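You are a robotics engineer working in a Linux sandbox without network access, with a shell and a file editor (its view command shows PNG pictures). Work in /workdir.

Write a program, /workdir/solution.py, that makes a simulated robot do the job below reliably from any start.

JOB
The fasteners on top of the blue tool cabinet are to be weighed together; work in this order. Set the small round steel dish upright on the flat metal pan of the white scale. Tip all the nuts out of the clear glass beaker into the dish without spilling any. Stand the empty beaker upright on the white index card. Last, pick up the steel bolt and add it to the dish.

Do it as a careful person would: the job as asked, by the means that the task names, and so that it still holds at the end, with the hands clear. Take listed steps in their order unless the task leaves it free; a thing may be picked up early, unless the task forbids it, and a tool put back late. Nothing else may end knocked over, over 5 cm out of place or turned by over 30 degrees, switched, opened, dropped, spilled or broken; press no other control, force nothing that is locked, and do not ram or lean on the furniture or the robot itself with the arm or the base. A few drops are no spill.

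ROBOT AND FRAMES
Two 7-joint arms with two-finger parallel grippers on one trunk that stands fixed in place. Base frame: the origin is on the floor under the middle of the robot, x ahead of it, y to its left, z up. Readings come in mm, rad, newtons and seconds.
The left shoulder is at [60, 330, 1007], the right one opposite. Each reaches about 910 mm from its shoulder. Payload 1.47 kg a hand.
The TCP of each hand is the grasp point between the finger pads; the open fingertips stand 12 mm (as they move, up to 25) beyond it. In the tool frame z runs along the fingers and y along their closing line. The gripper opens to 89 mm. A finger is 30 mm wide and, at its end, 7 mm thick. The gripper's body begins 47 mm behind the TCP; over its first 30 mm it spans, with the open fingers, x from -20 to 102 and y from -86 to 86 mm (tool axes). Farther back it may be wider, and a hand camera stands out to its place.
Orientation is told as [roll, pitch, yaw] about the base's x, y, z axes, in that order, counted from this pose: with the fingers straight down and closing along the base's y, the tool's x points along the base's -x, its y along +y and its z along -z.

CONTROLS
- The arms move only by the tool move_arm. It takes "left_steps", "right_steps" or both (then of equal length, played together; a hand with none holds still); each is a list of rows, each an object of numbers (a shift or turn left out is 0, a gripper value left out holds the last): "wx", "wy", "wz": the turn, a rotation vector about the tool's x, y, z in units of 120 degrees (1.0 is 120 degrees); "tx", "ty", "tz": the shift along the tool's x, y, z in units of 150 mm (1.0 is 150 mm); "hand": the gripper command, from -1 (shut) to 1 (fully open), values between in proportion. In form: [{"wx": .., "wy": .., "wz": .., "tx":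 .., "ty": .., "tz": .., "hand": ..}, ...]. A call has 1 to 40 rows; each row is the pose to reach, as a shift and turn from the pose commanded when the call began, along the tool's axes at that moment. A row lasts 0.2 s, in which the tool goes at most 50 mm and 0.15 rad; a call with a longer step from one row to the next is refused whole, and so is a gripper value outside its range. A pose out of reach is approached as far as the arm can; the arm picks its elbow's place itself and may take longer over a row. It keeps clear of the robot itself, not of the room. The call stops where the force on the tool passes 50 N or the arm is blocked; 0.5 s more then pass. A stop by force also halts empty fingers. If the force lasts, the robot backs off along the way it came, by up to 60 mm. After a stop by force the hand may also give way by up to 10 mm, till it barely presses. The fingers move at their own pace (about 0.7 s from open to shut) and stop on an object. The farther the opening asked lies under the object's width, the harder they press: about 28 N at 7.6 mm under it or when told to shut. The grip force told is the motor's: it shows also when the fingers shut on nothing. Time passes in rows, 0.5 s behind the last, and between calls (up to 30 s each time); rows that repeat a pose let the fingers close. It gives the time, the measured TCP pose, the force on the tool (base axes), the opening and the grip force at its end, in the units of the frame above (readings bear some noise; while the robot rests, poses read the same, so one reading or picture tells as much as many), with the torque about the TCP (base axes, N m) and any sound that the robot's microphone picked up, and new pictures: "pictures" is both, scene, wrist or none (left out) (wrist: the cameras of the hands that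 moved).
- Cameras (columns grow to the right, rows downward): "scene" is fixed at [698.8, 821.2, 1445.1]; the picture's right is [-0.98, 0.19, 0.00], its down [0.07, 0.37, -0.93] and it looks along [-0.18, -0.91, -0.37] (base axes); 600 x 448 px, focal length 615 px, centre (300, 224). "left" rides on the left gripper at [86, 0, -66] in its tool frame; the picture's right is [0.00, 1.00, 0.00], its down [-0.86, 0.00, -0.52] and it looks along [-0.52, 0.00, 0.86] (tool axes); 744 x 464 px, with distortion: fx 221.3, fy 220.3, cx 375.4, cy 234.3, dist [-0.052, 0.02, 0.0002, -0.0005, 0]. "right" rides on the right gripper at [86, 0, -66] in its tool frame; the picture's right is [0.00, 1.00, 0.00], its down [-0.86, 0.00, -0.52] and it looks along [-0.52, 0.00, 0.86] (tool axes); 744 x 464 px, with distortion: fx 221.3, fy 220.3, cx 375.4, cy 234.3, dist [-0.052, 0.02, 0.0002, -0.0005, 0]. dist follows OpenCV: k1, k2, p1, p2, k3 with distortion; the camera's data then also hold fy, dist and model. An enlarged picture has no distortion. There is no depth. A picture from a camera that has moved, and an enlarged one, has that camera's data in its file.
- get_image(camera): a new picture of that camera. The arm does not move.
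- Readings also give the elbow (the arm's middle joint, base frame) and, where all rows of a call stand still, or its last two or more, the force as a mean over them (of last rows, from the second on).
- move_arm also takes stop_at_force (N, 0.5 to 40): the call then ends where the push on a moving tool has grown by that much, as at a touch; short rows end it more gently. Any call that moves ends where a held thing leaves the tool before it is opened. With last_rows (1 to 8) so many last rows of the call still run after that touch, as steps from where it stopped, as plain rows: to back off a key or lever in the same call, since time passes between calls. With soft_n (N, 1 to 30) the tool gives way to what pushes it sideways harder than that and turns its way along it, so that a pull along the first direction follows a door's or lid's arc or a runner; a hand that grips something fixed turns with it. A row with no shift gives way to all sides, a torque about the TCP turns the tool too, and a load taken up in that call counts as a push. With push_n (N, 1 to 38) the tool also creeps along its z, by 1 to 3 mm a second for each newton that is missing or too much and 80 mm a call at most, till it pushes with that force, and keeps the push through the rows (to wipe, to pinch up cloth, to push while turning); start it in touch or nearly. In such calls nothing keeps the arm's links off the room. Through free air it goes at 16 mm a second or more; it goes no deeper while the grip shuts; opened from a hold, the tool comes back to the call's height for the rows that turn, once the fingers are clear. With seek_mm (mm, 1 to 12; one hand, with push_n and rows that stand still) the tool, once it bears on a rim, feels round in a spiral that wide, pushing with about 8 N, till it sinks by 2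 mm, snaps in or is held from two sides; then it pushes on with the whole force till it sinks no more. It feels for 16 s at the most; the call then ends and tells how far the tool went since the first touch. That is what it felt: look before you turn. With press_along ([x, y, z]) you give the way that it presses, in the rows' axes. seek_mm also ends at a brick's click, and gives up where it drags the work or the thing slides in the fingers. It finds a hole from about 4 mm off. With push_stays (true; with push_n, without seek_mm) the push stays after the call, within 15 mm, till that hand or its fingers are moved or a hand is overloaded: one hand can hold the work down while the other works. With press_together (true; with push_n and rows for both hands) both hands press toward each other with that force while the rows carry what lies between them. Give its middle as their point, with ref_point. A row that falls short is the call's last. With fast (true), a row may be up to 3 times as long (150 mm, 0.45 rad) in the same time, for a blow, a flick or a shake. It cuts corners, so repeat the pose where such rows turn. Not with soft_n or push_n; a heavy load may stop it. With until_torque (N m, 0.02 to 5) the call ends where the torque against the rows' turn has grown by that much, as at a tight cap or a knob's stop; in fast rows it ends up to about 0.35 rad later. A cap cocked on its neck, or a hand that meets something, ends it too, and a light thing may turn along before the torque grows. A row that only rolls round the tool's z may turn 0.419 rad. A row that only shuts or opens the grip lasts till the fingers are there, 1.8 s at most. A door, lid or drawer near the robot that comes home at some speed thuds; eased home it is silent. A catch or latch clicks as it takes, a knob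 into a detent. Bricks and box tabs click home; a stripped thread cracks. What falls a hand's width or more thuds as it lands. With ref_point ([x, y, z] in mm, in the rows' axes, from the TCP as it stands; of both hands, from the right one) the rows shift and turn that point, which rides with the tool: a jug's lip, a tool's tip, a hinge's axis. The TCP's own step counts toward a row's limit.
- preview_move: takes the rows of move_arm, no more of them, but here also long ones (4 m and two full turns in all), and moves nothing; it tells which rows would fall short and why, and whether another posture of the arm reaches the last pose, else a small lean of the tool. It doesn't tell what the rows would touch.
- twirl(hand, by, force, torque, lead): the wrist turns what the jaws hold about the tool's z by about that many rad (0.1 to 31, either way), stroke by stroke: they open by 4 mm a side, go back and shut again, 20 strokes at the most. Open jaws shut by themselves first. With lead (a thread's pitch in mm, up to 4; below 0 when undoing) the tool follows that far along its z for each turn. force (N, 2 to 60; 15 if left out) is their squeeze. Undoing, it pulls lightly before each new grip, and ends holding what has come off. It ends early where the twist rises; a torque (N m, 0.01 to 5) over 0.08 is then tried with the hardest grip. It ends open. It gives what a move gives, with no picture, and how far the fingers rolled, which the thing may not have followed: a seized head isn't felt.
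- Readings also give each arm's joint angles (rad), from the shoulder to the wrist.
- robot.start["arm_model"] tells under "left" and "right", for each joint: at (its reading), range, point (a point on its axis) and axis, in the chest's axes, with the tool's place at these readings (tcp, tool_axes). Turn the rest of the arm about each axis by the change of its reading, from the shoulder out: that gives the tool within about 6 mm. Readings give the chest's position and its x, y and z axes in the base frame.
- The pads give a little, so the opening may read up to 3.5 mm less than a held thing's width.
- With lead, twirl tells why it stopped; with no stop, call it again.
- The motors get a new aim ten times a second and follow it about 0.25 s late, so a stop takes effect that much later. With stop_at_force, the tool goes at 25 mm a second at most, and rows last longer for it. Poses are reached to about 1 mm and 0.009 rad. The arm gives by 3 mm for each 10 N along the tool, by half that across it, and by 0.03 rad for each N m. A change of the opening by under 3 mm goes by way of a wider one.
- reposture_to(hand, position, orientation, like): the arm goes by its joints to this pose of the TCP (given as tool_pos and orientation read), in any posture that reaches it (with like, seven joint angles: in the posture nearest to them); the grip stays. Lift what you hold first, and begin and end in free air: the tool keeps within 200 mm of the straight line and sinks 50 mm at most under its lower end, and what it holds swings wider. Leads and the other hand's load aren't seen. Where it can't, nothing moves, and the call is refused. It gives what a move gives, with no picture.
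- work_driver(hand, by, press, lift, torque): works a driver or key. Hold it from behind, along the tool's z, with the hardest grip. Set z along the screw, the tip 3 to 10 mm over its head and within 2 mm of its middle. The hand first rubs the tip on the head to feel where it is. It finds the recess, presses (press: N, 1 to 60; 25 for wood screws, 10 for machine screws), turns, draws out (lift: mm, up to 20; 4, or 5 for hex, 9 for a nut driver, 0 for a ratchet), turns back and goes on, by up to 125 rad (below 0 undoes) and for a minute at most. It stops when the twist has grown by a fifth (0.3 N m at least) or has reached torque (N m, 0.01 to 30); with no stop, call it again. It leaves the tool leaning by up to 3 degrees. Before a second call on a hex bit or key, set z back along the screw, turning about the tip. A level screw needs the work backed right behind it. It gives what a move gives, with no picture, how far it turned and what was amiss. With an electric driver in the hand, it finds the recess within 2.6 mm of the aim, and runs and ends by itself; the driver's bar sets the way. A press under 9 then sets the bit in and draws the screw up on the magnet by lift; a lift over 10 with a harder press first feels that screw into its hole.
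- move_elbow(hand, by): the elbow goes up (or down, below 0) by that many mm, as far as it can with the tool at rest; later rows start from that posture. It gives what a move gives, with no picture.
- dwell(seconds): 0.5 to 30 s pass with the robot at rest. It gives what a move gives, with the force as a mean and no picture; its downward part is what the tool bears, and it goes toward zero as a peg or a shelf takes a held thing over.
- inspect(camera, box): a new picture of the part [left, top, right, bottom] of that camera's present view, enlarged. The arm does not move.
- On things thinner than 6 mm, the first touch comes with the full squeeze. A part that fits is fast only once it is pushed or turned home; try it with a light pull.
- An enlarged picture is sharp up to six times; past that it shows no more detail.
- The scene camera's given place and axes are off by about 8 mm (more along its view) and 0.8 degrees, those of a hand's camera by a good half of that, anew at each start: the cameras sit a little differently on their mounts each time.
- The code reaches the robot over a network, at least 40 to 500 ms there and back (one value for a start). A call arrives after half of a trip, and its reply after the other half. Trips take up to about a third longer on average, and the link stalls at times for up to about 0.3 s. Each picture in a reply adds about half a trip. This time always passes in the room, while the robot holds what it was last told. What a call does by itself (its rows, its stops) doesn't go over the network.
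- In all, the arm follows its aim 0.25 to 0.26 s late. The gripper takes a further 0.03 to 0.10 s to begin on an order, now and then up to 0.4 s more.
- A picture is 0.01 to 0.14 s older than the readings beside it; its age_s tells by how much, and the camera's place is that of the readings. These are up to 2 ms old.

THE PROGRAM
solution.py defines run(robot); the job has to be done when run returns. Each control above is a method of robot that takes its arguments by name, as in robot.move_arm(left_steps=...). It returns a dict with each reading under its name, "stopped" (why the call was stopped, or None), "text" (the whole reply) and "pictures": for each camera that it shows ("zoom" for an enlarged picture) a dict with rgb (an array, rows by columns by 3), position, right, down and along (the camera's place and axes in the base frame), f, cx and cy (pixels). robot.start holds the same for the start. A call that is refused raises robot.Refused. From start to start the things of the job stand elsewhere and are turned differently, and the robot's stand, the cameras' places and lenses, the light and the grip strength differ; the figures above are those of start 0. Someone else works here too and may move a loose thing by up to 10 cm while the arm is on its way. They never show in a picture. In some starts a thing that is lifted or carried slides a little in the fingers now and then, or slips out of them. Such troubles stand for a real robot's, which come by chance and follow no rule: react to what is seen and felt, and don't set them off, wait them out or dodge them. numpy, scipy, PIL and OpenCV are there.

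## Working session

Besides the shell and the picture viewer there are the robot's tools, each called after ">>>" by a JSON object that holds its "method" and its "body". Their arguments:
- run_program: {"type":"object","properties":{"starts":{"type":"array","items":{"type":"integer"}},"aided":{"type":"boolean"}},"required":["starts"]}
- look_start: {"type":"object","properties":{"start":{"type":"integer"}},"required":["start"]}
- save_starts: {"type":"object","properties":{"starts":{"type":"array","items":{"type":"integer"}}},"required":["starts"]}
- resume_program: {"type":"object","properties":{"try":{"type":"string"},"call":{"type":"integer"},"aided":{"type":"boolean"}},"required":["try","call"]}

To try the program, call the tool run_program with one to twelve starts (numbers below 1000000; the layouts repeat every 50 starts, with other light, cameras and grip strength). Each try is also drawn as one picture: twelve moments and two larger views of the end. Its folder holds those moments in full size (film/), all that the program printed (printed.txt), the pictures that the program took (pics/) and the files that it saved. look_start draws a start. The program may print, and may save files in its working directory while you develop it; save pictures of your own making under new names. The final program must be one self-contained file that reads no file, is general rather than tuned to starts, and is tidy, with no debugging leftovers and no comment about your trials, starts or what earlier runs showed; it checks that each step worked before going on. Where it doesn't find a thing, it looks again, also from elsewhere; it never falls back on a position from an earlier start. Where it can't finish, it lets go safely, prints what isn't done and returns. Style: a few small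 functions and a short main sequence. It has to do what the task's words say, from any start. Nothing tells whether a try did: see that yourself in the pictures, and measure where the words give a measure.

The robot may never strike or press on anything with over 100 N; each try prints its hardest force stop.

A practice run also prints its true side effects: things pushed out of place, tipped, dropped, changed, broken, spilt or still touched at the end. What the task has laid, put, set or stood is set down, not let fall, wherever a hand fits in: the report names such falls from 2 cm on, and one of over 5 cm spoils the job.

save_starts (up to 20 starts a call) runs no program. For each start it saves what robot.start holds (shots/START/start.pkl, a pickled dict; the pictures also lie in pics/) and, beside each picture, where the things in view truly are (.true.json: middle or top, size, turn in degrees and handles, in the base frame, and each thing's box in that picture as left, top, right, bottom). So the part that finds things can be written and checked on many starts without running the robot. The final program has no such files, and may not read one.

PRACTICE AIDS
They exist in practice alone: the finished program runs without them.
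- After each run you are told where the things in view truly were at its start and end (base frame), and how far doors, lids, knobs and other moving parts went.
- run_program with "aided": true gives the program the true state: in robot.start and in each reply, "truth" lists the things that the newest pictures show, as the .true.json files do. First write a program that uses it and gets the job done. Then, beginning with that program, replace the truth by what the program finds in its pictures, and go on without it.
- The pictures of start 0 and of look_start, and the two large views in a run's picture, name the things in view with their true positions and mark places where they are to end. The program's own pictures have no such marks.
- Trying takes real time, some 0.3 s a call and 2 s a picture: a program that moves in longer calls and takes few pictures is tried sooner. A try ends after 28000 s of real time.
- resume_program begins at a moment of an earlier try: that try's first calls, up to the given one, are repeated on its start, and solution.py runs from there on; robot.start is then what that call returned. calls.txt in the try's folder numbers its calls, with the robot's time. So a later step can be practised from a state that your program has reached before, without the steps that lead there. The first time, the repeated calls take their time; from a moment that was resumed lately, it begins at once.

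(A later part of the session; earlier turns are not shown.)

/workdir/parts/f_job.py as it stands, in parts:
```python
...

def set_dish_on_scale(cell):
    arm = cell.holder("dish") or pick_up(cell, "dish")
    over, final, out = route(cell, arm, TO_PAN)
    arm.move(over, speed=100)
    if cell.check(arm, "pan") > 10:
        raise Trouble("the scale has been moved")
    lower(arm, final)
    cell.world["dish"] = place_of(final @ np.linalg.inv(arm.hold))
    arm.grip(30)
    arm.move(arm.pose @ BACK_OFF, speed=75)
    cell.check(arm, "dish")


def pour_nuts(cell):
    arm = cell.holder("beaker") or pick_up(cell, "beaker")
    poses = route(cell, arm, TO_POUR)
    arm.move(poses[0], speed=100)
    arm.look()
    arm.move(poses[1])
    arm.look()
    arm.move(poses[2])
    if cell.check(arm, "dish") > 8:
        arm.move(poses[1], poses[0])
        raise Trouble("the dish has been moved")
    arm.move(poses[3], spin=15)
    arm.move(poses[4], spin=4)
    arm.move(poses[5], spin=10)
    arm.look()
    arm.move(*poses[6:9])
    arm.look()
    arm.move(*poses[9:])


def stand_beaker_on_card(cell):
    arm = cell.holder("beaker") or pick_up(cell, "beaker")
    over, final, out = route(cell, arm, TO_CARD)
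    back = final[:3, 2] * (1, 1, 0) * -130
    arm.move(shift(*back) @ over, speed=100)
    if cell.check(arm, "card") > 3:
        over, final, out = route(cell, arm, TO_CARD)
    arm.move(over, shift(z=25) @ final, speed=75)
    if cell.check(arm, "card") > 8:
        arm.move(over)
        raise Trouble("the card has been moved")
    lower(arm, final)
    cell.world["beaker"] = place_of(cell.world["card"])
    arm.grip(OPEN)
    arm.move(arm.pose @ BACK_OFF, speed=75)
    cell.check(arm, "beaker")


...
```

>>> {"method": "run_program", "body": {"starts": [3,4,5,6,8,9,10,11], "aided": true}}

```text
start 3: the program ran to its end; ended at 200 s after 105 calls; force stops 0; side effects: none; picture: runs/006_start3/film.png
truly, at the start (base frame, mm): steel parts dish middle [753.0, -231.0, 981.0], turned 99.0 degrees; bench scale pan top [637.0, 140.0, 1030.0], turned -90.0 degrees; lab beaker middle [557.0, -162.0, 1007.0], turned 90.0 degrees; card top [528.0, -58.0, 962.0], turned 7.0 degrees; bolt middle [455.0, 45.0, 969.0], turned -97.0 degrees; nut dish top [753.0, -231.0, 974.0], turned 99.0 degrees; index card middle [528.0, -58.0, 961.0], turned -169.0 degrees; bench scale middle [669.0, 140.0, 995.0], turned 90.0 degrees
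truly, at the end (base frame, mm): steel parts dish middle [642.0, 137.0, 1051.0], turned 101.0 degrees; bench scale pan top [637.0, 140.0, 1030.0], turned -90.0 degrees; lab beaker middle [527.0, -58.0, 1010.0], turned 129.0 degrees; nut middle [661.0, 112.0, 1048.0], turned 164.0 degrees; nut middle [636.0, 142.0, 1048.0], turned -109.0 degrees; nut middle [608.0, 98.0, 1048.0], turned -20.0 degrees; nut middle [657.0, 140.0, 1048.0], turned 179.0 degrees; card top [528.0, -57.0, 962.0], turned 7.0 degrees; bolt middle [645.0, 137.0, 1058.0], turned -78.0 degrees; nut dish top [642.0, 137.0, 1044.0], turned 101.0 degrees; bench scale middle [669.0, 140.0, 995.0], turned 90.0 degrees; scale power key middle [785.0, 205.0, 1015.0], slid to -0.0 (shut 0.0, open 2.0); scale tare key middle [785.0, 240.0, 1015.0], slid to -0.0 (shut 0.0, open 2.0); index card middle [528.0, -57.0, 961.0], turned -169.0 degrees; insulating tape middle [248.0, -590.0, 869.0], turned -90.0 degrees; top tool cabinet drawer middle [519.0, -30.0, 872.0], slid to 0.0 (shut 0.0, open 375.0)
truly, parts that move: tester power switch turns from -30 (shut) to 30 (open) degrees: -30 at the start, -30 to -30 on the way, -30 at the end; tester mode dial turns from -66 (shut) to 66 (open) degrees: -66 at the start, -66 to -66 on the way, -66 at the end; scale power key slides from 0 (shut) to 2 (open) mm: -0 at the start, -0 to -0 on the way, -0 at the end; scale tare key slides from 0 (shut) to 2 (open) mm: -0 at the start, -0 to -0 on the way, -0 at the end; top tool cabinet drawer slides from 0 (shut) to 375 (open) mm: 0 at the start, 0 to 0 on the way, 0 at the end; first aid cabinet door turns from 0 (shut) to 105 (open) degrees: 0 at the start, 0 to 0 on the way, 0 at the end; second tool cabinet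 drawer slides from 0 (shut) to 375 (open) mm: 0 at the start, 0 to 0 on the way, 0 at the end; third tool cabinet drawer slides from 0 (shut) to 375 (open) mm: 0 at the start, 0 to 0 on the way, 0 at the end
Trying again: the dish has been moved

start 4: the program ran to its end; ended at 173 s after 96 calls; force stops 0; side effects: none; picture: runs/006_start4/film.png
truly, at the start (base frame, mm): steel parts dish middle [774.0, 41.0, 981.0], turned 85.0 degrees; bench scale pan top [608.0, 278.0, 1031.0], turned -90.0 degrees; lab beaker middle [528.0, -24.0, 1007.0], turned 90.0 degrees; card top [685.0, -122.0, 962.0], turned 161.0 degrees; bolt middle [515.0, -100.0, 969.0], turned -143.0 degrees; nut dish top [774.0, 41.0, 974.0], turned 85.0 degrees
truly, at the end (base frame, mm): steel parts dish middle [611.0, 272.0, 1052.0], turned 95.0 degrees; bench scale pan top [608.0, 278.0, 1031.0], turned -90.0 degrees; lab beaker middle [687.0, -122.0, 1010.0], turned 92.0 degrees; nut middle [633.0, 248.0, 1049.0], turned -13.0 degrees; nut middle [584.0, 239.0, 1049.0], turned 96.0 degrees; nut middle [617.0, 244.0, 1053.0], turned -101.0 degrees; nut middle [616.0, 263.0, 1049.0], turned -12.0 degrees; card top [685.0, -122.0, 962.0], turned 161.0 degrees; bolt middle [610.0, 273.0, 1059.0], turned -104.0 degrees; nut dish top [611.0, 272.0, 1045.0], turned 95.0 degrees; bench scale middle [640.0, 278.0, 996.0], turned 90.0 degrees; scale power key middle [756.0, 343.0, 1016.0], slid to -0.0 (shut 0.0, open 2.0); scale tare key middle [756.0, 378.0, 1016.0], slid to -0.0 (shut 0.0, open 2.0); insulating tape middle [298.0, -490.0, 869.0], turned -90.0 degrees; top tool cabinet drawer middle [569.0, 70.0, 872.0], slid to 0.0 (shut 0.0, open 375.0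); marker pen middle [268.0, -700.0, 869.0], turned -82.0 degrees
truly, parts that move: tester power switch turns from -30 (shut) to 30 (open) degrees: -30 at the start, -30 to -30 on the way, -30 at the end; tester mode dial turns from -66 (shut) to 66 (open) degrees: -66 at the start, -66 to -66 on the way, -66 at the end; tester start button slides from 0 (shut) to 4 (open) mm: -0 at the start, -0 to -0 on the way, -0 at the end; scale power key slides from 0 (shut) to 2 (open) mm: -0 at the start, -0 to -0 on the way, -0 at the end; scale tare key slides from 0 (shut) to 2 (open) mm: -0 at the start, -0 to -0 on the way, -0 at the end; top tool cabinet drawer slides from 0 (shut) to 375 (open) mm: 0 at the start, 0 to 0 on the way, 0 at the end; first aid cabinet door turns from 0 (shut) to 105 (open) degrees: 0 at the start, 0 to 0 on the way, 0 at the end; second tool cabinet drawer slides from 0 (shut) to 375 (open) mm: 0 at the start, 0 to 0 on the way, 0 at the end

start 5: the program ran to its end; ended at 169 s after 97 calls; force stops 0; side effects: none; picture: runs/006_start5/film.png
truly, at the start (base frame, mm): steel parts dish middle [713.0, -65.0, 981.0], turned -6.0 degrees; bench scale pan top [662.0, 190.0, 1030.0], turned -90.0 degrees; lab beaker middle [582.0, -112.0, 1007.0], turned 90.0 degrees; card top [527.0, -236.0, 962.0], turned 148.0 degrees; bolt middle [589.0, 9.0, 969.0], turned 38.0 degrees; nut dish top [713.0, -65.0, 974.0], turned -6.0 degrees; index card middle [527.0, -236.0, 961.0], turned -28.0 degrees
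truly, at the end (base frame, mm): steel parts dish middle [662.0, 184.0, 1051.0], turned 16.0 degrees; bench scale pan top [662.0, 190.0, 1030.0], turned -90.0 degrees; lab beaker middle [549.0, -232.0, 1010.0], turned 110.0 degrees; nut middle [639.0, 147.0, 1048.0], turned -39.0 degrees; nut middle [689.0, 142.0, 1048.0], turned -70.0 degrees; nut middle [705.0, 176.0, 1048.0], turned -60.0 degrees; nut middle [672.0, 131.0, 1052.0], turned -72.0 degrees; card top [531.0, -233.0, 962.0], turned 146.0 degrees; bolt middle [663.0, 185.0, 1053.0], turned 59.0 degrees; nut dish top [662.0, 184.0, 1044.0], turned 16.0 degrees; bench scale middle [694.0, 190.0, 995.0], turned 90.0 degrees; scale power key middle [810.0, 255.0, 1015.0], slid to -0.0 (shut 0.0, open 2.0); scale tare key middle [810.0, 290.0, 1015.0], slid to -0.0 (shut 0.0, open 2.0); insulating tape middle [298.0, -540.0, 869.0], turned -90.0 degrees; top tool cabinet drawer middle [569.0, 20.0, 872.0], slid to 0.0 (shut 0.0, open 375.0); tester power switch middle [526.0, -555.0, 910.0], turned to -30.0 degrees (shut -30.0, open 30.0)
truly, parts that move: tester power switch turns from -30 (shut) to 30 (open) degrees: -30 at the start, -30 to -30 on the way, -30 at the end; tester mode dial turns from -66 (shut) to 66 (open) degrees: -66 at the start, -66 to -66 on the way, -66 at the end; scale power key slides from 0 (shut) to 2 (open) mm: -0 at the start, -0 to -0 on the way, -0 at the end; scale tare key slides from 0 (shut) to 2 (open) mm: -0 at the start, -0 to -0 on the way, -0 at the end; top tool cabinet drawer slides from 0 (shut) to 375 (open) mm: 0 at the start, 0 to 0 on the way, 0 at the end; first aid cabinet door turns from 0 (shut) to 105 (open) degrees: 0 at the start, 0 to 0 on the way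, 0 at the end; second tool cabinet drawer slides from 0 (shut) to 375 (open) mm: 0 at the start, 0 to 0 on the way, 0 at the end; third tool cabinet drawer slides from 0 (shut) to 375 (open) mm: 0 at the start, 0 to 0 on the way, 0 at the end

start 6: the program ran to its end; ended at 191 s after 106 calls; force stops 0; side effects: none; picture: runs/006_start6/film.png
truly, at the start (base frame, mm): steel parts dish middle [788.0, -154.0, 981.0], turned -144.0 degrees; bench scale pan top [676.0, 190.0, 1030.0], turned -90.0 degrees; lab beaker middle [596.0, -112.0, 1007.0], turned 90.0 degrees; card top [502.0, -136.0, 962.0], turned 84.0 degrees; bolt middle [586.0, -31.0, 969.0], turned 9.0 degrees; nut dish top [788.0, -154.0, 974.0], turned -144.0 degrees; index card middle [502.0, -136.0, 961.0], turned -92.0 degrees
truly, at the end (base frame, mm): steel parts dish middle [685.0, 189.0, 1051.0], turned -127.0 degrees; bench scale pan top [676.0, 190.0, 1030.0], turned -90.0 degrees; lab beaker middle [502.0, -137.0, 1010.0], turned 101.0 degrees; nut middle [667.0, 208.0, 1052.0], turned -66.0 degrees; nut middle [689.0, 218.0, 1048.0], turned 5.0 degrees; nut middle [698.0, 144.0, 1048.0], turned 94.0 degrees; nut middle [680.0, 135.0, 1052.0], turned 99.0 degrees; card top [502.0, -136.0, 962.0], turned 84.0 degrees; bolt middle [687.0, 189.0, 1053.0], turned 4.0 degrees; nut dish top [685.0, 189.0, 1044.0], turned -127.0 degrees; bench scale middle [708.0, 190.0, 995.0], turned 90.0 degrees; scale power key middle [824.0, 255.0, 1015.0], slid to -0.0 (shut 0.0, open 2.0); scale tare key middle [824.0, 290.0, 1015.0], slid to -0.0 (shut 0.0, open 2.0); insulating tape middle [298.0, -540.0, 869.0], turned -90.0 degrees; top tool cabinet drawer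 middle [569.0, 20.0, 872.0], slid to 0.0 (shut 0.0, open 375.0); tester power switch middle [526.0, -555.0, 910.0], turned to -30.0 degrees (shut -30.0, open 30.0)
truly, parts that move: tester power switch turns from -30 (shut) to 30 (open) degrees: -30 at the start, -30 to -30 on the way, -30 at the end; tester mode dial turns from -66 (shut) to 66 (open) degrees: -66 at the start, -66 to -66 on the way, -66 at the end; top tool cabinet drawer slides from 0 (shut) to 375 (open) mm: 0 at the start, 0 to 0 on the way, 0 at the end; scale power key slides from 0 (shut) to 2 (open) mm: -0 at the start, -0 to -0 on the way, -0 at the end; scale tare key slides from 0 (shut) to 2 (open) mm: -0 at the start, -0 to -0 on the way, -0 at the end; first aid cabinet door turns from 0 (shut) to 105 (open) degrees: 0 at the start, 0 to 0 on the way, 0 at the end; second tool cabinet drawer slides from 0 (shut) to 375 (open) mm: 0 at the start, 0 to 0 on the way, 0 at the end; third tool cabinet drawer slides from 0 (shut) to 375 (open) mm: 0 at the start, 0 to 0 on the way, 0 at the end
Trying again: the dish has been moved

start 8: the program ran to its end; ended at 177 s after 97 calls; force stops 0; side effects: none; picture: runs/006_start8/film.png
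truly, at the start (base frame, mm): steel parts dish middle [810.0, -131.0, 981.0], turned -124.0 degrees; bench scale pan top [713.0, 190.0, 1031.0], turned -90.0 degrees; lab beaker middle [633.0, -112.0, 1007.0], turned 90.0 degrees; card top [633.0, -230.0, 962.0], turned -94.0 degrees; bolt middle [537.0, 127.0, 969.0], turned -134.0 degrees; nut dish top [810.0, -131.0, 974.0], turned -124.0 degrees
truly, at the end (base frame, mm): steel parts dish middle [715.0, 187.0, 1052.0], turned -108.0 degrees; bench scale pan top [713.0, 190.0, 1031.0], turned -90.0 degrees; lab beaker middle [632.0, -232.0, 1010.0], turned 57.0 degrees; nut middle [732.0, 138.0, 1049.0], turned -26.0 degrees; nut middle [725.0, 157.0, 1053.0], turned 96.0 degrees; nut middle [697.0, 136.0, 1053.0], turned -143.0 degrees; nut middle [679.0, 148.0, 1048.0], turned 109.0 degrees; card top [633.0, -230.0, 962.0], turned -94.0 degrees; bolt middle [716.0, 189.0, 1053.0], turned -175.0 degrees; nut dish top [715.0, 187.0, 1045.0], turned -108.0 degrees; bench scale middle [745.0, 190.0, 996.0], turned 90.0 degrees; scale power key middle [861.0, 255.0, 1016.0], slid to -0.0 (shut 0.0, open 2.0); scale tare key middle [861.0, 290.0, 1016.0], slid to -0.0 (shut 0.0, open 2.0); insulating tape middle [298.0, -540.0, 869.0], turned -90.0 degrees; top tool cabinet drawer middle [569.0, 20.0, 872.0], slid to 0.0 (shut 0.0, open 375.0); tester power switch middle [526.0, -555.0, 910.0], turned to -30.0 degrees (shut -30.0, open 30.0)
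truly, parts that move: tester power switch turns from -30 (shut) to 30 (open) degrees: -30 at the start, -30 to -30 on the way, -30 at the end; tester mode dial turns from -66 (shut) to 66 (open) degrees: -66 at the start, -66 to -66 on the way, -66 at the end; top tool cabinet drawer slides from 0 (shut) to 375 (open) mm: 0 at the start, 0 to 0 on the way, 0 at the end; scale power key slides from 0 (shut) to 2 (open) mm: -0 at the start, -0 to -0 on the way, -0 at the end; scale tare key slides from 0 (shut) to 2 (open) mm: -0 at the start, -0 to -0 on the way, -0 at the end; first aid cabinet door turns from 0 (shut) to 105 (open) degrees: 0 at the start, 0 to 0 on the way, 0 at the end; second tool cabinet drawer slides from 0 (shut) to 375 (open) mm: 0 at the start, 0 to 0 on the way, 0 at the end; third tool cabinet drawer slides from 0 (shut) to 375 (open) mm: 0 at the start, 0 to 0 on the way, 0 at the end

start 9: the program ran to its end; ended at 193 s after 106 calls; force stops 0; side effects: none; picture: runs/006_start9/film.png
truly, at the start (base frame, mm): steel parts dish middle [713.0, -86.0, 981.0], turned -134.0 degrees; bench scale pan top [638.0, 190.0, 1030.0], turned -90.0 degrees; lab beaker middle [558.0, -112.0, 1007.0], turned 90.0 degrees; card top [539.0, -238.0, 962.0], turned 76.0 degrees; bolt middle [519.0, 14.0, 969.0], turned 40.0 degrees; nut dish top [713.0, -86.0, 974.0], turned -134.0 degrees; index card middle [539.0, -238.0, 961.0], turned -100.0 degrees
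truly, at the end (base frame, mm): steel parts dish middle [643.0, 187.0, 1051.0], turned -122.0 degrees; bench scale pan top [638.0, 190.0, 1030.0], turned -90.0 degrees; lab beaker middle [539.0, -239.0, 1010.0], turned 79.0 degrees; nut middle [674.0, 173.0, 1052.0], turned -133.0 degrees; nut middle [646.0, 155.0, 1052.0], turned -64.0 degrees; nut middle [691.0, 183.0, 1048.0], turned 166.0 degrees; nut middle [628.0, 163.0, 1048.0], turned 30.0 degrees; card top [539.0, -237.0, 962.0], turned 76.0 degrees; bolt middle [643.0, 189.0, 1057.0], turned 49.0 degrees; nut dish top [643.0, 187.0, 1044.0], turned -122.0 degrees; bench scale middle [670.0, 190.0, 995.0], turned 90.0 degrees; scale power key middle [786.0, 255.0, 1015.0], slid to -0.0 (shut 0.0, open 2.0); scale tare key middle [786.0, 290.0, 1015.0], slid to -0.0 (shut 0.0, open 2.0); insulating tape middle [298.0, -540.0, 869.0], turned -90.0 degrees; top tool cabinet drawer middle [569.0, 20.0, 872.0], slid to 0.0 (shut 0.0, open 375.0); tester power switch middle [526.0, -555.0, 910.0], turned to -30.0 degrees (shut -30.0, open 30.0)
truly, parts that move: tester power switch turns from -30 (shut) to 30 (open) degrees: -30 at the start, -30 to -30 on the way, -30 at the end; tester mode dial turns from -66 (shut) to 66 (open) degrees: -66 at the start, -66 to -66 on the way, -66 at the end; scale power key slides from 0 (shut) to 2 (open) mm: -0 at the start, -0 to -0 on the way, -0 at the end; scale tare key slides from 0 (shut) to 2 (open) mm: -0 at the start, -0 to -0 on the way, -0 at the end; top tool cabinet drawer slides from 0 (shut) to 375 (open) mm: 0 at the start, 0 to 0 on the way, 0 at the end; first aid cabinet door turns from 0 (shut) to 105 (open) degrees: 0 at the start, 0 to 0 on the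 way, 0 at the end; second tool cabinet drawer slides from 0 (shut) to 375 (open) mm: 0 at the start, 0 to 0 on the way, 0 at the end; third tool cabinet drawer slides from 0 (shut) to 375 (open) mm: 0 at the start, 0 to 0 on the way, 0 at the end
Trying again: the dish has been moved

start 10: the program ran to its end; ended at 280 s after 160 calls; force stops 0; side effects: none; picture: runs/006_start10/film.png
truly, at the start (base frame, mm): steel parts dish middle [766.0, -212.0, 981.0], turned 135.0 degrees; bench scale pan top [645.0, 190.0, 1030.0], turned -90.0 degrees; lab beaker middle [565.0, -112.0, 1007.0], turned 90.0 degrees; card top [475.0, -64.0, 962.0], turned 86.0 degrees; bolt middle [423.0, 106.0, 969.0], turned 105.0 degrees; nut dish top [766.0, -212.0, 974.0], turned 135.0 degrees; index card middle [475.0, -64.0, 961.0], turned -90.0 degrees; top tool cabinet drawer middle [519.0, 20.0, 872.0], slid to 0.0 (shut 0.0, open 375.0)
truly, at the end (base frame, mm): steel parts dish middle [642.0, 196.0, 1051.0], turned 173.0 degrees; bench scale pan top [645.0, 190.0, 1030.0], turned -90.0 degrees; lab beaker middle [475.0, -65.0, 1010.0], turned 140.0 degrees; nut middle [641.0, 150.0, 1048.0], turned 36.0 degrees; nut middle [630.0, 167.0, 1048.0], turned 169.0 degrees; nut middle [614.0, 156.0, 1052.0], turned 109.0 degrees; nut middle [667.0, 229.0, 1048.0], turned 56.0 degrees; card top [475.0, -64.0, 962.0], turned 86.0 degrees; bolt middle [643.0, 196.0, 1049.0], turned -165.0 degrees; nut dish top [642.0, 196.0, 1044.0], turned 173.0 degrees; bench scale middle [677.0, 190.0, 995.0], turned 90.0 degrees; scale power key middle [793.0, 255.0, 1015.0], slid to -0.0 (shut 0.0, open 2.0); scale tare key middle [793.0, 290.0, 1015.0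], slid to -0.0 (shut 0.0, open 2.0); insulating tape middle [248.0, -540.0, 869.0], turned -90.0 degrees; index card middle [475.0, -64.0, 961.0], turned -90.0 degrees; top tool cabinet drawer middle [519.0, 20.0, 872.0], slid to 0.0 (shut 0.0, open 375.0)
truly, parts that move: top tool cabinet drawer slides from 0 (shut) to 375 (open) mm: 0 at the start, 0 to 0 on the way, 0 at the end; tester power switch turns from -30 (shut) to 30 (open) degrees: -30 at the start, -30 to -30 on the way, -30 at the end; tester mode dial turns from -66 (shut) to 66 (open) degrees: -66 at the start, -66 to -66 on the way, -66 at the end; tester start button slides from 0 (shut) to 4 (open) mm: -0 at the start, -0 to -0 on the way, -0 at the end; scale power key slides from 0 (shut) to 2 (open) mm: -0 at the start, -0 to -0 on the way, -0 at the end; scale tare key slides from 0 (shut) to 2 (open) mm: -0 at the start, -0 to -0 on the way, -0 at the end; first aid cabinet door turns from 0 (shut) to 105 (open) degrees: 0 at the start, 0 to 0 on the way, 0 at the end; second tool cabinet drawer slides from 0 (shut) to 375 (open) mm: 0 at the start, 0 to 0 on the way, 0 at the end
Trying again: the beaker is no longer between the fingers
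Trying again: the bolt is no longer between the fingers
117 add_bolt/pick_up/move STOPPED stopped in row 7 (left hand): the held thing left the tool; the commanded pose is now the measured one []
Trying again: the bolt is no longer between the fingers
134 add_bolt/pick_up/move STOPPED stopped in row 7 (left hand): the held thing left the tool; the commanded pose is now the measured one []
Trying again: the bolt is no longer between the fingers

start 11: the program ran to its end; ended at 247 s after 135 calls; force stops 0; side effects: none; picture: runs/006_start11/film.png
truly, at the start (base frame, mm): steel parts dish middle [683.0, -246.0, 981.0], turned -154.0 degrees; bench scale pan top [570.0, 140.0, 1030.0], turned -90.0 degrees; lab beaker middle [490.0, -162.0, 1007.0], turned 90.0 degrees; card top [490.0, -280.0, 962.0], turned -94.0 degrees; bolt middle [675.0, -92.0, 969.0], turned -139.0 degrees; nut dish top [683.0, -246.0, 974.0], turned -154.0 degrees; bench scale middle [602.0, 140.0, 995.0], turned 90.0 degrees; index card middle [490.0, -280.0, 961.0], turned 90.0 degrees; scale power key middle [718.0, 205.0, 1015.0], slid to -0.0 (shut 0.0, open 2.0); scale tare key middle [718.0, 240.0, 1015.0], slid to -0.0 (shut 0.0, open 2.0); top tool cabinet drawer middle [569.0, -30.0, 872.0], slid to 0.0 (shut 0.0, open 375.0); first aid cabinet door middle [756.0, -30.0, 1580.0], turned to 0.0 degrees (shut 0.0, open 105.0)
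truly, at the end (base frame, mm): steel parts dish middle [566.0, 141.0, 1051.0], turned -116.0 degrees; bench scale pan top [570.0, 140.0, 1030.0], turned -90.0 degrees; lab beaker middle [495.0, -282.0, 1010.0], turned 103.0 degrees; nut middle [570.0, 138.0, 1048.0], turned -119.0 degrees; nut middle [610.0, 136.0, 1048.0], turned 148.0 degrees; nut middle [571.0, 188.0, 1048.0], turned -143.0 degrees; nut middle [558.0, 148.0, 1052.0], turned -134.0 degrees; card top [490.0, -280.0, 962.0], turned -94.0 degrees; bolt middle [570.0, 141.0, 1055.0], turned -147.0 degrees; nut dish top [566.0, 141.0, 1044.0], turned -116.0 degrees; bench scale middle [602.0, 140.0, 995.0], turned 90.0 degrees; scale power key middle [718.0, 205.0, 1015.0], slid to -0.0 (shut 0.0, open 2.0); scale tare key middle [718.0, 240.0, 1015.0], slid to -0.0 (shut 0.0, open 2.0); insulating tape middle [298.0, -590.0, 869.0], turned -90.0 degrees; top tool cabinet drawer middle [569.0, -30.0, 872.0], slid to 0.0 (shut 0.0, open 375.0); index card middle [490.0, -280.0, 961.0], turned 90.0 degrees
truly, parts that move: scale power key slides from 0 (shut) to 2 (open) mm: -0 at the start, -0 to -0 on the way, -0 at the end; scale tare key slides from 0 (shut) to 2 (open) mm: -0 at the start, -0 to -0 on the way, -0 at the end; top tool cabinet drawer slides from 0 (shut) to 375 (open) mm: 0 at the start, 0 to 0 on the way, 0 at the end; first aid cabinet door turns from 0 (shut) to 105 (open) degrees: 0 at the start, 0 to 0 on the way, 0 at the end; tester power switch turns from -30 (shut) to 30 (open) degrees: -30 at the start, -30 to -30 on the way, -30 at the end; tester mode dial turns from -66 (shut) to 66 (open) degrees: -66 at the start, -66 to -66 on the way, -66 at the end; second tool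 cabinet drawer slides from 0 (shut) to 375 (open) mm: 0 at the start, 0 to 0 on the way, 0 at the end; third tool cabinet drawer slides from 0 (shut) to 375 (open) mm: 0 at the start, 0 to 0 on the way, 0 at the end
Trying again: the bolt has been moved
97 add_bolt/pick_up/move STOPPED stopped in row 7 (right hand): the held thing left the tool; the commanded pose is now the measured one []
Trying again: the bolt is no longer between the fingers
Trying again: the fingers met something on their way to the bolt
```

```bash
cd /workdir; f(){ sed 's/ q \[[^]]*\]//; s/set_dish_on_scale/dish/; s/stand_beaker_on_card/card/; s/pour_nuts/pour/;s/add_bolt/bolt/' runs/$1/trace.txt | grep -v "~ nuts" | grep -v "pic[0-9]" | awk -v a=$2 -v b=$3 '/^#/{n=substr($1,2)+0} n>=a&&n<=b' | cut -c1-150; echo; }; for s in 3 6 9; do grep -n -B7 -A1 "Trying" runs/006_start$s/trace.txt | sed 's/ q \[[^]]*\]//' | grep -v nuts.\\[| cut -c1-150; echo; done; f 006_start10 48 160
```

```text
26-#21 39.0 set_dish_on_scale/pick_up/bring/take_posture r [573.4, -245.5, 1180.3] F [-0.6, 0.0, -0.2] w 89.1  
27-#22 40.7 set_dish_on_scale/pick_up/move r [649.9, -233.0, 1083.4] F [-0.4, -0.1, 0.3] w 33.6  
29-#23 pic10 set_dish_on_scale/pick_up/check/look right f=212
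30-#24 42.7 set_dish_on_scale/pick_up/move r [665.6, -220.6, 1051.1] F [0.1, -0.6, 0.0] w 33.6  
31-      ~ dish [692, -193, 981] yaw 97.0 tilt 0
32-#25 pic11 set_dish_on_scale/pick_up/check/look right f=212
33:>>> Trying again: the dish has been moved
34-      ~ dish [683, -187, 981] yaw 97.0 tilt 0

24-#20 pic9 survey/views/look right f=212
25-#21 34.5 set_dish_on_scale/pick_up/bring/take_posture r [569.4, -225.7, 1180.0] F [-0.3, -0.2, 0.8] w 88.8  
26-#22 36.5 set_dish_on_scale/pick_up/move r [693.6, -202.5, 1075.7] F [0.3, -0.4, -0.5] w 34.1  
27-#23 pic10 set_dish_on_scale/pick_up/check/look right f=212
28-#24 38.3 set_dish_on_scale/pick_up/move r [714.2, -206.5, 1047.8] F [-0.4, 0.8, 1.2] w 34.1  
29-      ~ dish [794, -89, 981] yaw -141.0 tilt 0
30-#25 pic11 set_dish_on_scale/pick_up/check/look right f=212
31:>>> Trying again: the dish has been moved
32-#26 pic12 recover/look right f=212

26-#21 33.9 set_dish_on_scale/pick_up/bring/take_posture r [564.4, -204.0, 1179.7] F [-0.4, -0.6, -0.1] w 89.2  
27-#22 36.4 set_dish_on_scale/pick_up/move r [666.2, -179.7, 1083.1] F [0.0, 0.2, -0.4] w 33.7  
28-#23 pic10 set_dish_on_scale/pick_up/check/look right f=212
29-#24 38.1 set_dish_on_scale/pick_up/move r [684.6, -168.9, 1051.5] F [-0.4, -0.3, 0.0] w 33.7  
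30-      ~ dish [711, -151, 981] yaw -141.0 tilt 0
31-      ~ dish [710, -168, 981] yaw -141.0 tilt 0
32-#25 pic11 set_dish_on_scale/pick_up/check/look right f=212
33:>>> Trying again: the dish has been moved
34-#26 pic12 recover/look right f=212

#49 89.7 pour/pick_up/grip l [559.3, -110.4, 1022.4] F [-0.2, 0.3, -1.0] w 70.3  
#50 91.0 pour/pick_up/move l [561.4, -110.3, 1042.1] F [-0.3, -0.9, -1.1] w 70.3  
      ~ beaker [566, -114, 1027] yaw 88.0 tilt 0
#52 94.0 pour/pick_up/move l [560.6, -109.9, 1142.4] F [0.6, 0.4, -0.1] w 0.1  
      ~ beaker [595, -89, 1007] yaw 91.0 tilt 0
>>> Trying again: the beaker is no longer between the fingers
#54 95.4 recover/move l [560.6, -109.8, 1157.1] F [0.2, 0.4, 0.1] w 33.9  
#55 97.7 recover/rise/move l [449.1, -14.2, 1180.9] F [0.3, 0.8, 0.0] w 33.9  
#57 110.5 pour/pick_up/move l [511.7, -59.0, 1052.4] F [0.2, -0.1, 0.1] w 88.9  
#59 112.5 pour/pick_up/move l [542.8, -67.4, 1039.6] F [-0.6, -0.5, 0.4] w 88.9  
#61 116.3 pour/pick_up/move l [582.7, -84.0, 1025.4] F [-0.4, 1.0, 0.7] w 88.9  
#62 117.6 pour/pick_up/move l [589.8, -87.2, 1020.9] F [-0.7, -1.1, 0.0] w 88.9  
#64 119.7 pour/pick_up/grip l [590.6, -87.4, 1021.7] F [-0.1, -0.4, -0.3] w 70.2  
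#65 121.0 pour/pick_up/move l [590.0, -87.5, 1041.8] F [-0.5, 0.0, -0.8] w 70.2  
      ~ beaker [594, -91, 1028] yaw 91.0 tilt 0
#67 123.5 pour/pick_up/move l [589.5, -87.3, 1142.0] F [-0.1, 0.3, -1.0] w 70.2  
      ~ beaker [594, -90, 1128] yaw 91.0 tilt 1
#68 128.4 pour/move l [582.9, 167.7, 1149.5] F [-0.2, 0.5, -2.1] w 70.2  
      ~ beaker [587, 171, 1135] yaw 165.0 tilt 0
#70 131.2 pour/move l [566.3, 188.4, 1160.9] F [0.0, 0.4, -1.0] w 70.2  
      ~ beaker [561, 190, 1147] yaw 137.0 tilt 40
#72 134.4 pour/move l [598.2, 246.3, 1140.4] F [0.7, -0.8, -0.8] w 70.2  
      ~ beaker [592, 257, 1132] yaw 56.0 tilt 75
#74 137.3 pour/move l [623.4, 250.9, 1125.4] F [-0.4, -0.4, -1.0] w 70.2  
      ~ beaker [621, 265, 1120] yaw 16.0 tilt 90
#75 142.8 pour/move l [637.1, 244.7, 1131.4] F [-0.9, 0.6, -1.3] w 70.2  
      ~ beaker [638, 260, 1130] yaw -12.0 tilt 103
#76 145.5 pour/move l [644.7, 230.9, 1130.5] F [-0.4, 0.3, -1.4] w 70.2  
      ~ beaker [648, 245, 1133] yaw -34.0 tilt 118
#78 149.2 pour/move l [598.4, 247.4, 1142.9] F [-0.1, 0.4, -0.6] w 70.2  
      ~ beaker [592, 258, 1134] yaw 56.0 tilt 75
#80 154.0 pour/move l [583.9, 167.3, 1148.1] F [0.0, -0.6, -0.3] w 70.2  
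      ~ beaker [588, 171, 1134] yaw 164.0 tilt 1
#81 159.6 card/move l [359.7, -117.9, 1143.2] F [-0.6, -0.1, -1.3] w 70.2  
      ~ beaker [365, -117, 1126] yaw 139.0 tilt 2
#83 163.8 card/move l [471.3, -65.6, 1046.4] F [-0.1, -1.2, -0.6] w 70.2  
      ~ beaker [476, -65, 1029] yaw 139.0 tilt 2
#85 166.9 card/lower/move l [470.2, -65.6, 1027.9] F [0.4, -0.9, 0.1] w 70.2 TOUCH 
      ~ beaker [475, -65, 1011] yaw 139.0 tilt 2
#86 168.0 card/grip l [470.1, -65.7, 1027.8] F [0.3, -0.2, -0.2] w 89.1  
#87 170.1 card/move l [393.5, -100.8, 1058.8] F [0.7, 0.0, 0.6] w 89.1  
#89 171.9 bolt/pick_up/rise/move l [378.6, -80.4, 1178.6] F [0.4, 0.1, -1.0] w 89.1  
#90 180.6 bolt/pick_up/bring/take_posture l [415.6, 124.3, 1179.9] F [-0.3, 0.4, 0.3] w 89.1  
#91 182.1 bolt/pick_up/move l [415.7, 124.4, 1075.9] F [0.7, -0.5, 0.5] w 29.4  
#93 183.9 bolt/pick_up/move l [416.8, 116.5, 1043.1] F [0.0, -0.3, 0.0] w 29.4  
#95 187.0 bolt/pick_up/move l [422.4, 106.7, 996.4] F [-0.1, 1.2, -0.1] w 29.4  
#96 189.0 bolt/pick_up/move l [423.2, 104.7, 988.1] F [-0.3, -0.2, 1.4] w 30.0 TOUCH 
#97 189.9 bolt/pick_up/move l [423.2, 105.1, 989.0] F [0.3, 0.8, 0.2] w 29.7  
#99 191.5 bolt/pick_up/grip l [422.7, 105.2, 989.1] F [0.0, 0.2, 0.8] w 9.4  
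#100 192.9 bolt/pick_up/move l [423.7, 105.1, 1009.0] F [0.6, 0.5, 0.3] w 0.2  
>>> Trying again: the bolt is no longer between the fingers
#102 194.3 recover/move l [423.0, 105.2, 1024.4] F [0.1, 0.3, 0.1] w 33.8  
#103 196.0 recover/rise/move l [422.7, 103.5, 1179.0] F [-0.5, -0.5, 0.2] w 33.8  
#105 202.0 bolt/pick_up/bring/take_posture l [422.2, 127.6, 1180.3] F [-0.1, 0.7, 0.5] w 33.8  
#106 203.7 bolt/pick_up/move l [421.5, 127.2, 1076.4] F [-0.5, 0.4, 0.2] w 30.0  
#108 205.5 bolt/pick_up/move l [423.0, 118.4, 1041.7] F [-0.4, 0.6, 0.1] w 30.0  
#110 208.5 bolt/pick_up/move l [424.9, 107.7, 996.6] F [0.0, 0.1, 0.3] w 30.0  
#111 210.6 bolt/pick_up/move l [425.1, 106.8, 988.4] F [-0.8, -0.8, 0.1] w 30.0 TOUCH 
#112 211.5 bolt/pick_up/move l [425.3, 105.8, 989.3] F [0.9, -0.3, 0.7] w 30.0  
#114 212.9 bolt/pick_up/grip l [425.3, 105.8, 989.4] F [0.1, -0.7, -0.2] w 9.4  
      ~ bolt [425, 106, 969] yaw 103.0 tilt 3
#115 214.2 bolt/pick_up/move l [424.9, 107.0, 1009.5] F [-0.3, -0.1, 0.0] w 9.4  
      ~ bolt [425, 107, 989] yaw 103.0 tilt 3
#117 217.0 bolt/pick_up/move l [424.2, 105.3, 1108.1] F [0.4, -0.2, 0.5] w 0.0 STOPPED stopped in row 7 (left hand): the held thing left the tool; the
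      ~ bolt [454, 188, 966] yaw 179.0 tilt 119
>>> Trying again: the bolt is no longer between the fingers
#119 218.6 recover/move l [424.4, 105.7, 1123.1] F [-0.4, 0.5, 0.4] w 34.0  
#120 219.9 recover/rise/move l [424.2, 105.7, 1179.1] F [0.2, -0.3, 0.0] w 34.0  
#122 226.5 bolt/pick_up/bring/take_posture l [439.9, 188.5, 1180.0] F [-0.2, 0.6, 0.8] w 34.0  
#123 228.0 bolt/pick_up/move l [439.4, 189.6, 1067.6] F [-0.5, 0.0, -0.3] w 30.0  
#125 229.8 bolt/pick_up/move l [444.6, 189.3, 1032.9] F [-1.1, 0.1, 0.7] w 30.0  
#127 232.8 bolt/pick_up/move l [453.8, 187.7, 987.1] F [0.2, -0.9, 1.1] w 30.0  
#128 234.1 bolt/pick_up/move l [453.4, 187.6, 987.1] F [-0.6, -0.1, 0.8] w 30.0 TOUCH 
#129 235.0 bolt/pick_up/move l [454.4, 187.5, 988.2] F [-0.3, -0.1, 0.1] w 30.0  
#131 236.4 bolt/pick_up/grip l [454.3, 187.5, 988.1] F [-0.4, 0.8, -0.1] w 10.2  
#132 237.5 bolt/pick_up/move l [455.1, 187.6, 999.3] F [0.0, -0.1, -0.4] w 10.2  
      ~ bolt [455, 186, 978] yaw -177.0 tilt 119
#134 240.0 bolt/pick_up/move l [454.0, 189.2, 1095.4] F [-0.8, 0.3, 0.8] w 0.1 STOPPED stopped in row 7 (left hand): the held thing left the tool; the
      ~ bolt [444, 191, 965] yaw -178.0 tilt 172
>>> Trying again: the bolt is no longer between the fingers
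#136 241.5 recover/move l [454.1, 188.7, 1108.7] F [-0.2, -0.1, -0.5] w 34.2  
#137 242.8 recover/rise/move l [453.8, 189.4, 1179.0] F [0.7, -0.7, -0.6] w 34.2  
#139 253.5 bolt/pick_up/bring/take_posture l [430.5, 188.0, 1180.1] F [0.2, 0.9, -0.2] w 34.2  
#140 255.1 bolt/pick_up/move l [431.3, 188.3, 1069.3] F [0.0, -0.1, 0.0] w 30.2  
#142 256.9 bolt/pick_up/move l [436.1, 189.6, 1036.0] F [0.7, 0.0, 0.0] w 30.2  
#144 259.9 bolt/pick_up/move l [443.3, 190.8, 987.9] F [0.7, 1.0, 0.2] w 30.2  
#145 261.2 bolt/pick_up/move l [443.6, 190.4, 987.5] F [-0.1, 0.0, 0.1] w 30.2 TOUCH 
#146 262.1 bolt/pick_up/move l [443.7, 190.3, 988.8] F [0.5, 0.6, 0.7] w 30.2  
#148 263.7 bolt/pick_up/grip l [443.6, 190.4, 988.7] F [0.6, -0.7, -0.1] w 9.5  
#149 264.8 bolt/pick_up/move l [444.8, 190.2, 1000.6] F [0.0, -0.4, -0.4] w 9.5  
      ~ bolt [445, 190, 977] yaw -177.0 tilt 172
#151 267.2 bolt/pick_up/move l [444.2, 191.5, 1109.1] F [0.8, 0.5, -0.5] w 9.5  
      ~ bolt [444, 191, 1086] yaw -177.0 tilt 172
#152 270.3 bolt/move l [642.7, 195.7, 1107.3] F [-0.6, -0.1, -0.3] w 9.5  
      ~ bolt [644, 195, 1084] yaw -165.0 tilt 170
#154 271.6 bolt/lower/move l [642.1, 195.9, 1098.6] F [0.4, -0.2, 0.0] w 9.5  
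      ~ bolt [643, 196, 1075] yaw -165.0 tilt 170
#155 274.8 bolt/lower/move l [642.6, 196.4, 1073.2] F [0.0, -1.1, -0.2] w 9.5 TOUCH 
      ~ bolt [643, 196, 1050] yaw -165.0 tilt 170
#156 275.9 bolt/grip l [642.6, 196.4, 1073.1] F [-0.3, 0.0, 2.0] w 23.6  
#157 277.6 bolt/move l [642.8, 196.5, 1132.0] F [0.4, -0.1, -0.2] w 23.6  
#159 279.4 bolt/rise/move l [565.8, 214.0, 1181.7] F [-1.0, -0.6, 0.2] w 23.6  
```

```bash
cd /workdir && f(){ sed 's/ q \[[^]]*\]//; s/set_dish_on_scale/dish/; s/stand_beaker_on_card/card/; s/pour_nuts/pour/;s/add_bolt/bolt/' runs/$1/trace.txt | grep -v "~ nuts" | grep -v "pic[0-9]" | awk -v a=$2 -v b=$3 '/^#/{n=substr($1,2)+0} n>=a&&n<=b' | cut -c1-150; echo; }; f 006_start11 74 125; f 006_start5 48 74
```

```text
#74 135.7 bolt/pick_up/rise/move l [321.1, -121.2, 1181.0] F [0.5, 0.4, 0.3] w 89.0  
#75 145.7 bolt/pick_up/bring/take_posture l [249.7, 505.7, 1206.4] F [0.1, 0.1, -0.4] w 89.0  
#76 148.8 bolt/pick_up/bring/take_posture r [548.2, -151.3, 1180.2] F [-0.2, 0.3, 0.6] w 30.0  
#77 150.7 bolt/pick_up/move r [655.2, -112.6, 1076.2] F [0.7, -0.2, 0.8] w 30.0  
#79 153.1 bolt/pick_up/move r [662.2, -104.0, 1040.2] F [-0.8, -0.8, 0.0] w 30.0  
      ~ bolt [591, -55, 969] yaw -158.0 tilt 0
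>>> Trying again: the bolt has been moved
#82 154.5 recover/move r [662.8, -102.7, 1055.2] F [-0.8, 0.3, -0.5] w 34.1  
#83 157.1 recover/rise/move r [548.3, -146.9, 1179.5] F [0.5, -0.2, 0.6] w 34.1  
#85 167.0 bolt/pick_up/bring/take_posture r [524.0, -94.3, 1179.5] F [0.7, -0.2, -0.8] w 34.1  
#86 168.6 bolt/pick_up/move r [568.7, -71.1, 1076.0] F [-0.2, 0.8, 0.2] w 29.9  
#88 170.2 bolt/pick_up/move r [578.1, -64.6, 1042.8] F [0.3, 1.1, 0.2] w 29.9  
#90 173.1 bolt/pick_up/move r [589.7, -57.8, 997.5] F [-0.1, -0.8, 0.2] w 29.9  
#91 175.0 bolt/pick_up/move r [591.9, -56.6, 989.3] F [-0.2, -0.4, 1.0] w 29.9 TOUCH 
#92 175.8 bolt/pick_up/move r [592.2, -56.8, 990.1] F [0.3, 0.4, 0.7] w 29.9  
#94 177.1 bolt/pick_up/grip r [592.3, -56.6, 992.5] F [0.0, -1.0, 2.2] w 9.6  
      ~ bolt [592, -54, 970] yaw -159.0 tilt 4
#95 178.3 bolt/pick_up/move r [591.9, -56.5, 1007.8] F [0.0, 0.7, -0.1] w 9.6  
      ~ bolt [592, -55, 985] yaw -159.0 tilt 4
#97 180.6 bolt/pick_up/move r [591.8, -55.8, 1094.5] F [-1.1, 0.3, 1.6] w 0.0 STOPPED stopped in row 7 (right hand): the held thing left the tool; the
      ~ bolt [556, -85, 966] yaw -172.0 tilt 119
>>> Trying again: the bolt is no longer between the fingers
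#99 181.8 recover/move r [591.7, -56.0, 1108.1] F [0.9, 0.2, 0.1] w 33.8  
#100 183.5 recover/rise/move r [522.5, -91.5, 1179.2] F [0.0, -0.4, -0.2] w 33.8  
#102 194.1 bolt/pick_up/bring/take_posture r [249.5, -506.9, 1206.8] F [-0.2, 0.6, 0.0] w 33.8  
#103 197.6 bolt/pick_up/bring/take_posture l [450.1, -13.8, 1179.7] F [0.3, 0.0, 0.1] w 89.0  
#104 200.2 bolt/pick_up/move l [529.4, -84.3, 1067.7] F [-0.1, -0.1, 0.4] w 29.7  
#106 201.8 bolt/pick_up/move l [540.1, -84.7, 1032.8] F [-0.1, 0.2, 0.8] w 29.7  
#108 205.9 bolt/pick_up/move l [554.2, -84.1, 989.0] F [0.0, -0.3, 0.9] w 29.7 TOUCH 
#109 207.7 bolt/pick_up/move l [529.8, -85.1, 1066.1] F [-0.5, 0.0, -0.8] w 29.7  
>>> Trying again: the fingers met something on their way to the bolt
#111 209.1 recover/move l [529.9, -85.4, 1081.4] F [0.0, 0.2, 0.7] w 33.7  
#112 210.9 recover/rise/move l [449.4, -13.9, 1181.9] F [0.7, -0.3, 0.8] w 33.7  
#114 220.9 bolt/pick_up/bring/take_posture l [449.9, -14.5, 1179.9] F [-0.1, 0.5, 0.3] w 33.7  
#115 223.6 bolt/pick_up/move l [530.3, -84.3, 1067.4] F [-0.4, 0.4, -0.5] w 29.6  
#117 225.2 bolt/pick_up/move l [540.3, -83.9, 1032.5] F [0.3, -0.1, -0.2] w 29.6  
#119 228.0 bolt/pick_up/move l [553.3, -84.6, 989.0] F [1.1, -0.1, 0.6] w 30.3  
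#120 229.2 bolt/pick_up/move l [553.6, -85.1, 988.9] F [0.7, -0.4, 0.1] w 30.3 TOUCH 
#121 230.1 bolt/pick_up/move l [553.5, -85.3, 989.8] F [0.5, -0.6, 0.2] w 29.9  
#123 232.3 bolt/pick_up/grip l [553.6, -85.3, 990.1] F [-0.2, -0.2, 2.3] w 10.1  
#124 233.3 bolt/pick_up/move l [555.9, -83.0, 999.0] F [-0.1, 0.0, -1.5] w 10.1  
      ~ bolt [559, -85, 975] yaw -169.0 tilt 124

#48 84.8 pour/pick_up/move l [577.2, -110.0, 1022.7] F [0.1, 0.5, -0.5] w 88.9  
#50 86.6 pour/pick_up/grip l [576.8, -110.2, 1022.9] F [0.0, -0.6, 0.1] w 70.2  
#51 87.7 pour/pick_up/move l [577.1, -110.0, 1041.2] F [0.5, 0.0, -1.9] w 70.2  
      ~ beaker [582, -112, 1026] yaw 89.0 tilt 0
#53 89.8 pour/pick_up/move l [578.6, -109.8, 1141.8] F [0.2, 0.0, -1.0] w 70.2  
      ~ beaker [584, -112, 1127] yaw 89.0 tilt 1
#54 94.4 pour/move l [600.3, 161.3, 1149.5] F [-1.1, 0.1, -2.0] w 70.2  
      ~ beaker [605, 165, 1134] yaw 160.0 tilt 2
#56 96.6 pour/move l [585.1, 181.5, 1160.1] F [0.3, 0.1, -0.9] w 70.2  
      ~ beaker [580, 184, 1145] yaw 131.0 tilt 38
#58 99.5 pour/move l [620.0, 236.5, 1141.4] F [0.4, -0.4, -1.3] w 70.2  
      ~ beaker [614, 249, 1132] yaw 55.0 tilt 73
#60 102.0 pour/move l [643.8, 239.5, 1127.4] F [-0.3, -0.5, -1.6] w 70.2  
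      ~ beaker [642, 255, 1121] yaw 19.0 tilt 86
#61 107.4 pour/move l [657.9, 230.6, 1129.7] F [-0.8, -0.3, -1.2] w 70.2  
      ~ beaker [660, 247, 1127] yaw -8.0 tilt 99
#62 109.9 pour/move l [665.5, 220.3, 1130.0] F [0.3, -0.1, -0.9] w 70.2  
      ~ beaker [671, 237, 1131] yaw -30.0 tilt 111
#64 113.3 pour/move l [620.3, 237.2, 1143.1] F [-0.2, -0.5, -1.2] w 70.2  
      ~ beaker [615, 250, 1132] yaw 57.0 tilt 69
#66 117.8 pour/move l [601.4, 160.2, 1149.0] F [0.1, 1.2, -0.1] w 70.2  
      ~ beaker [607, 166, 1133] yaw 159.0 tilt 8
#67 123.4 card/move l [400.4, -237.5, 1140.9] F [0.1, 0.6, -1.9] w 70.2  
      ~ beaker [407, -239, 1123] yaw 110.0 tilt 11
#69 127.2 card/move l [520.5, -236.4, 1047.7] F [0.9, -0.4, -1.1] w 70.2  
      ~ beaker [527, -238, 1030] yaw 110.0 tilt 11
#71 129.8 card/lower/move l [521.6, -235.0, 1032.3] F [0.5, 0.0, -0.7] w 70.2 TOUCH 
      ~ beaker [528, -236, 1015] yaw 110.0 tilt 10
#72 130.8 card/grip l [522.3, -236.6, 1032.2] F [0.1, 0.3, 0.8] w 88.6  
      ~ beaker [549, -232, 1010] yaw 110.0 tilt 0
      ~ card [531, -233, 962] yaw 146.0 tilt None
#73 132.6 card/move l [439.0, -236.7, 1063.4] F [-0.3, -0.5, 0.7] w 88.6  
```

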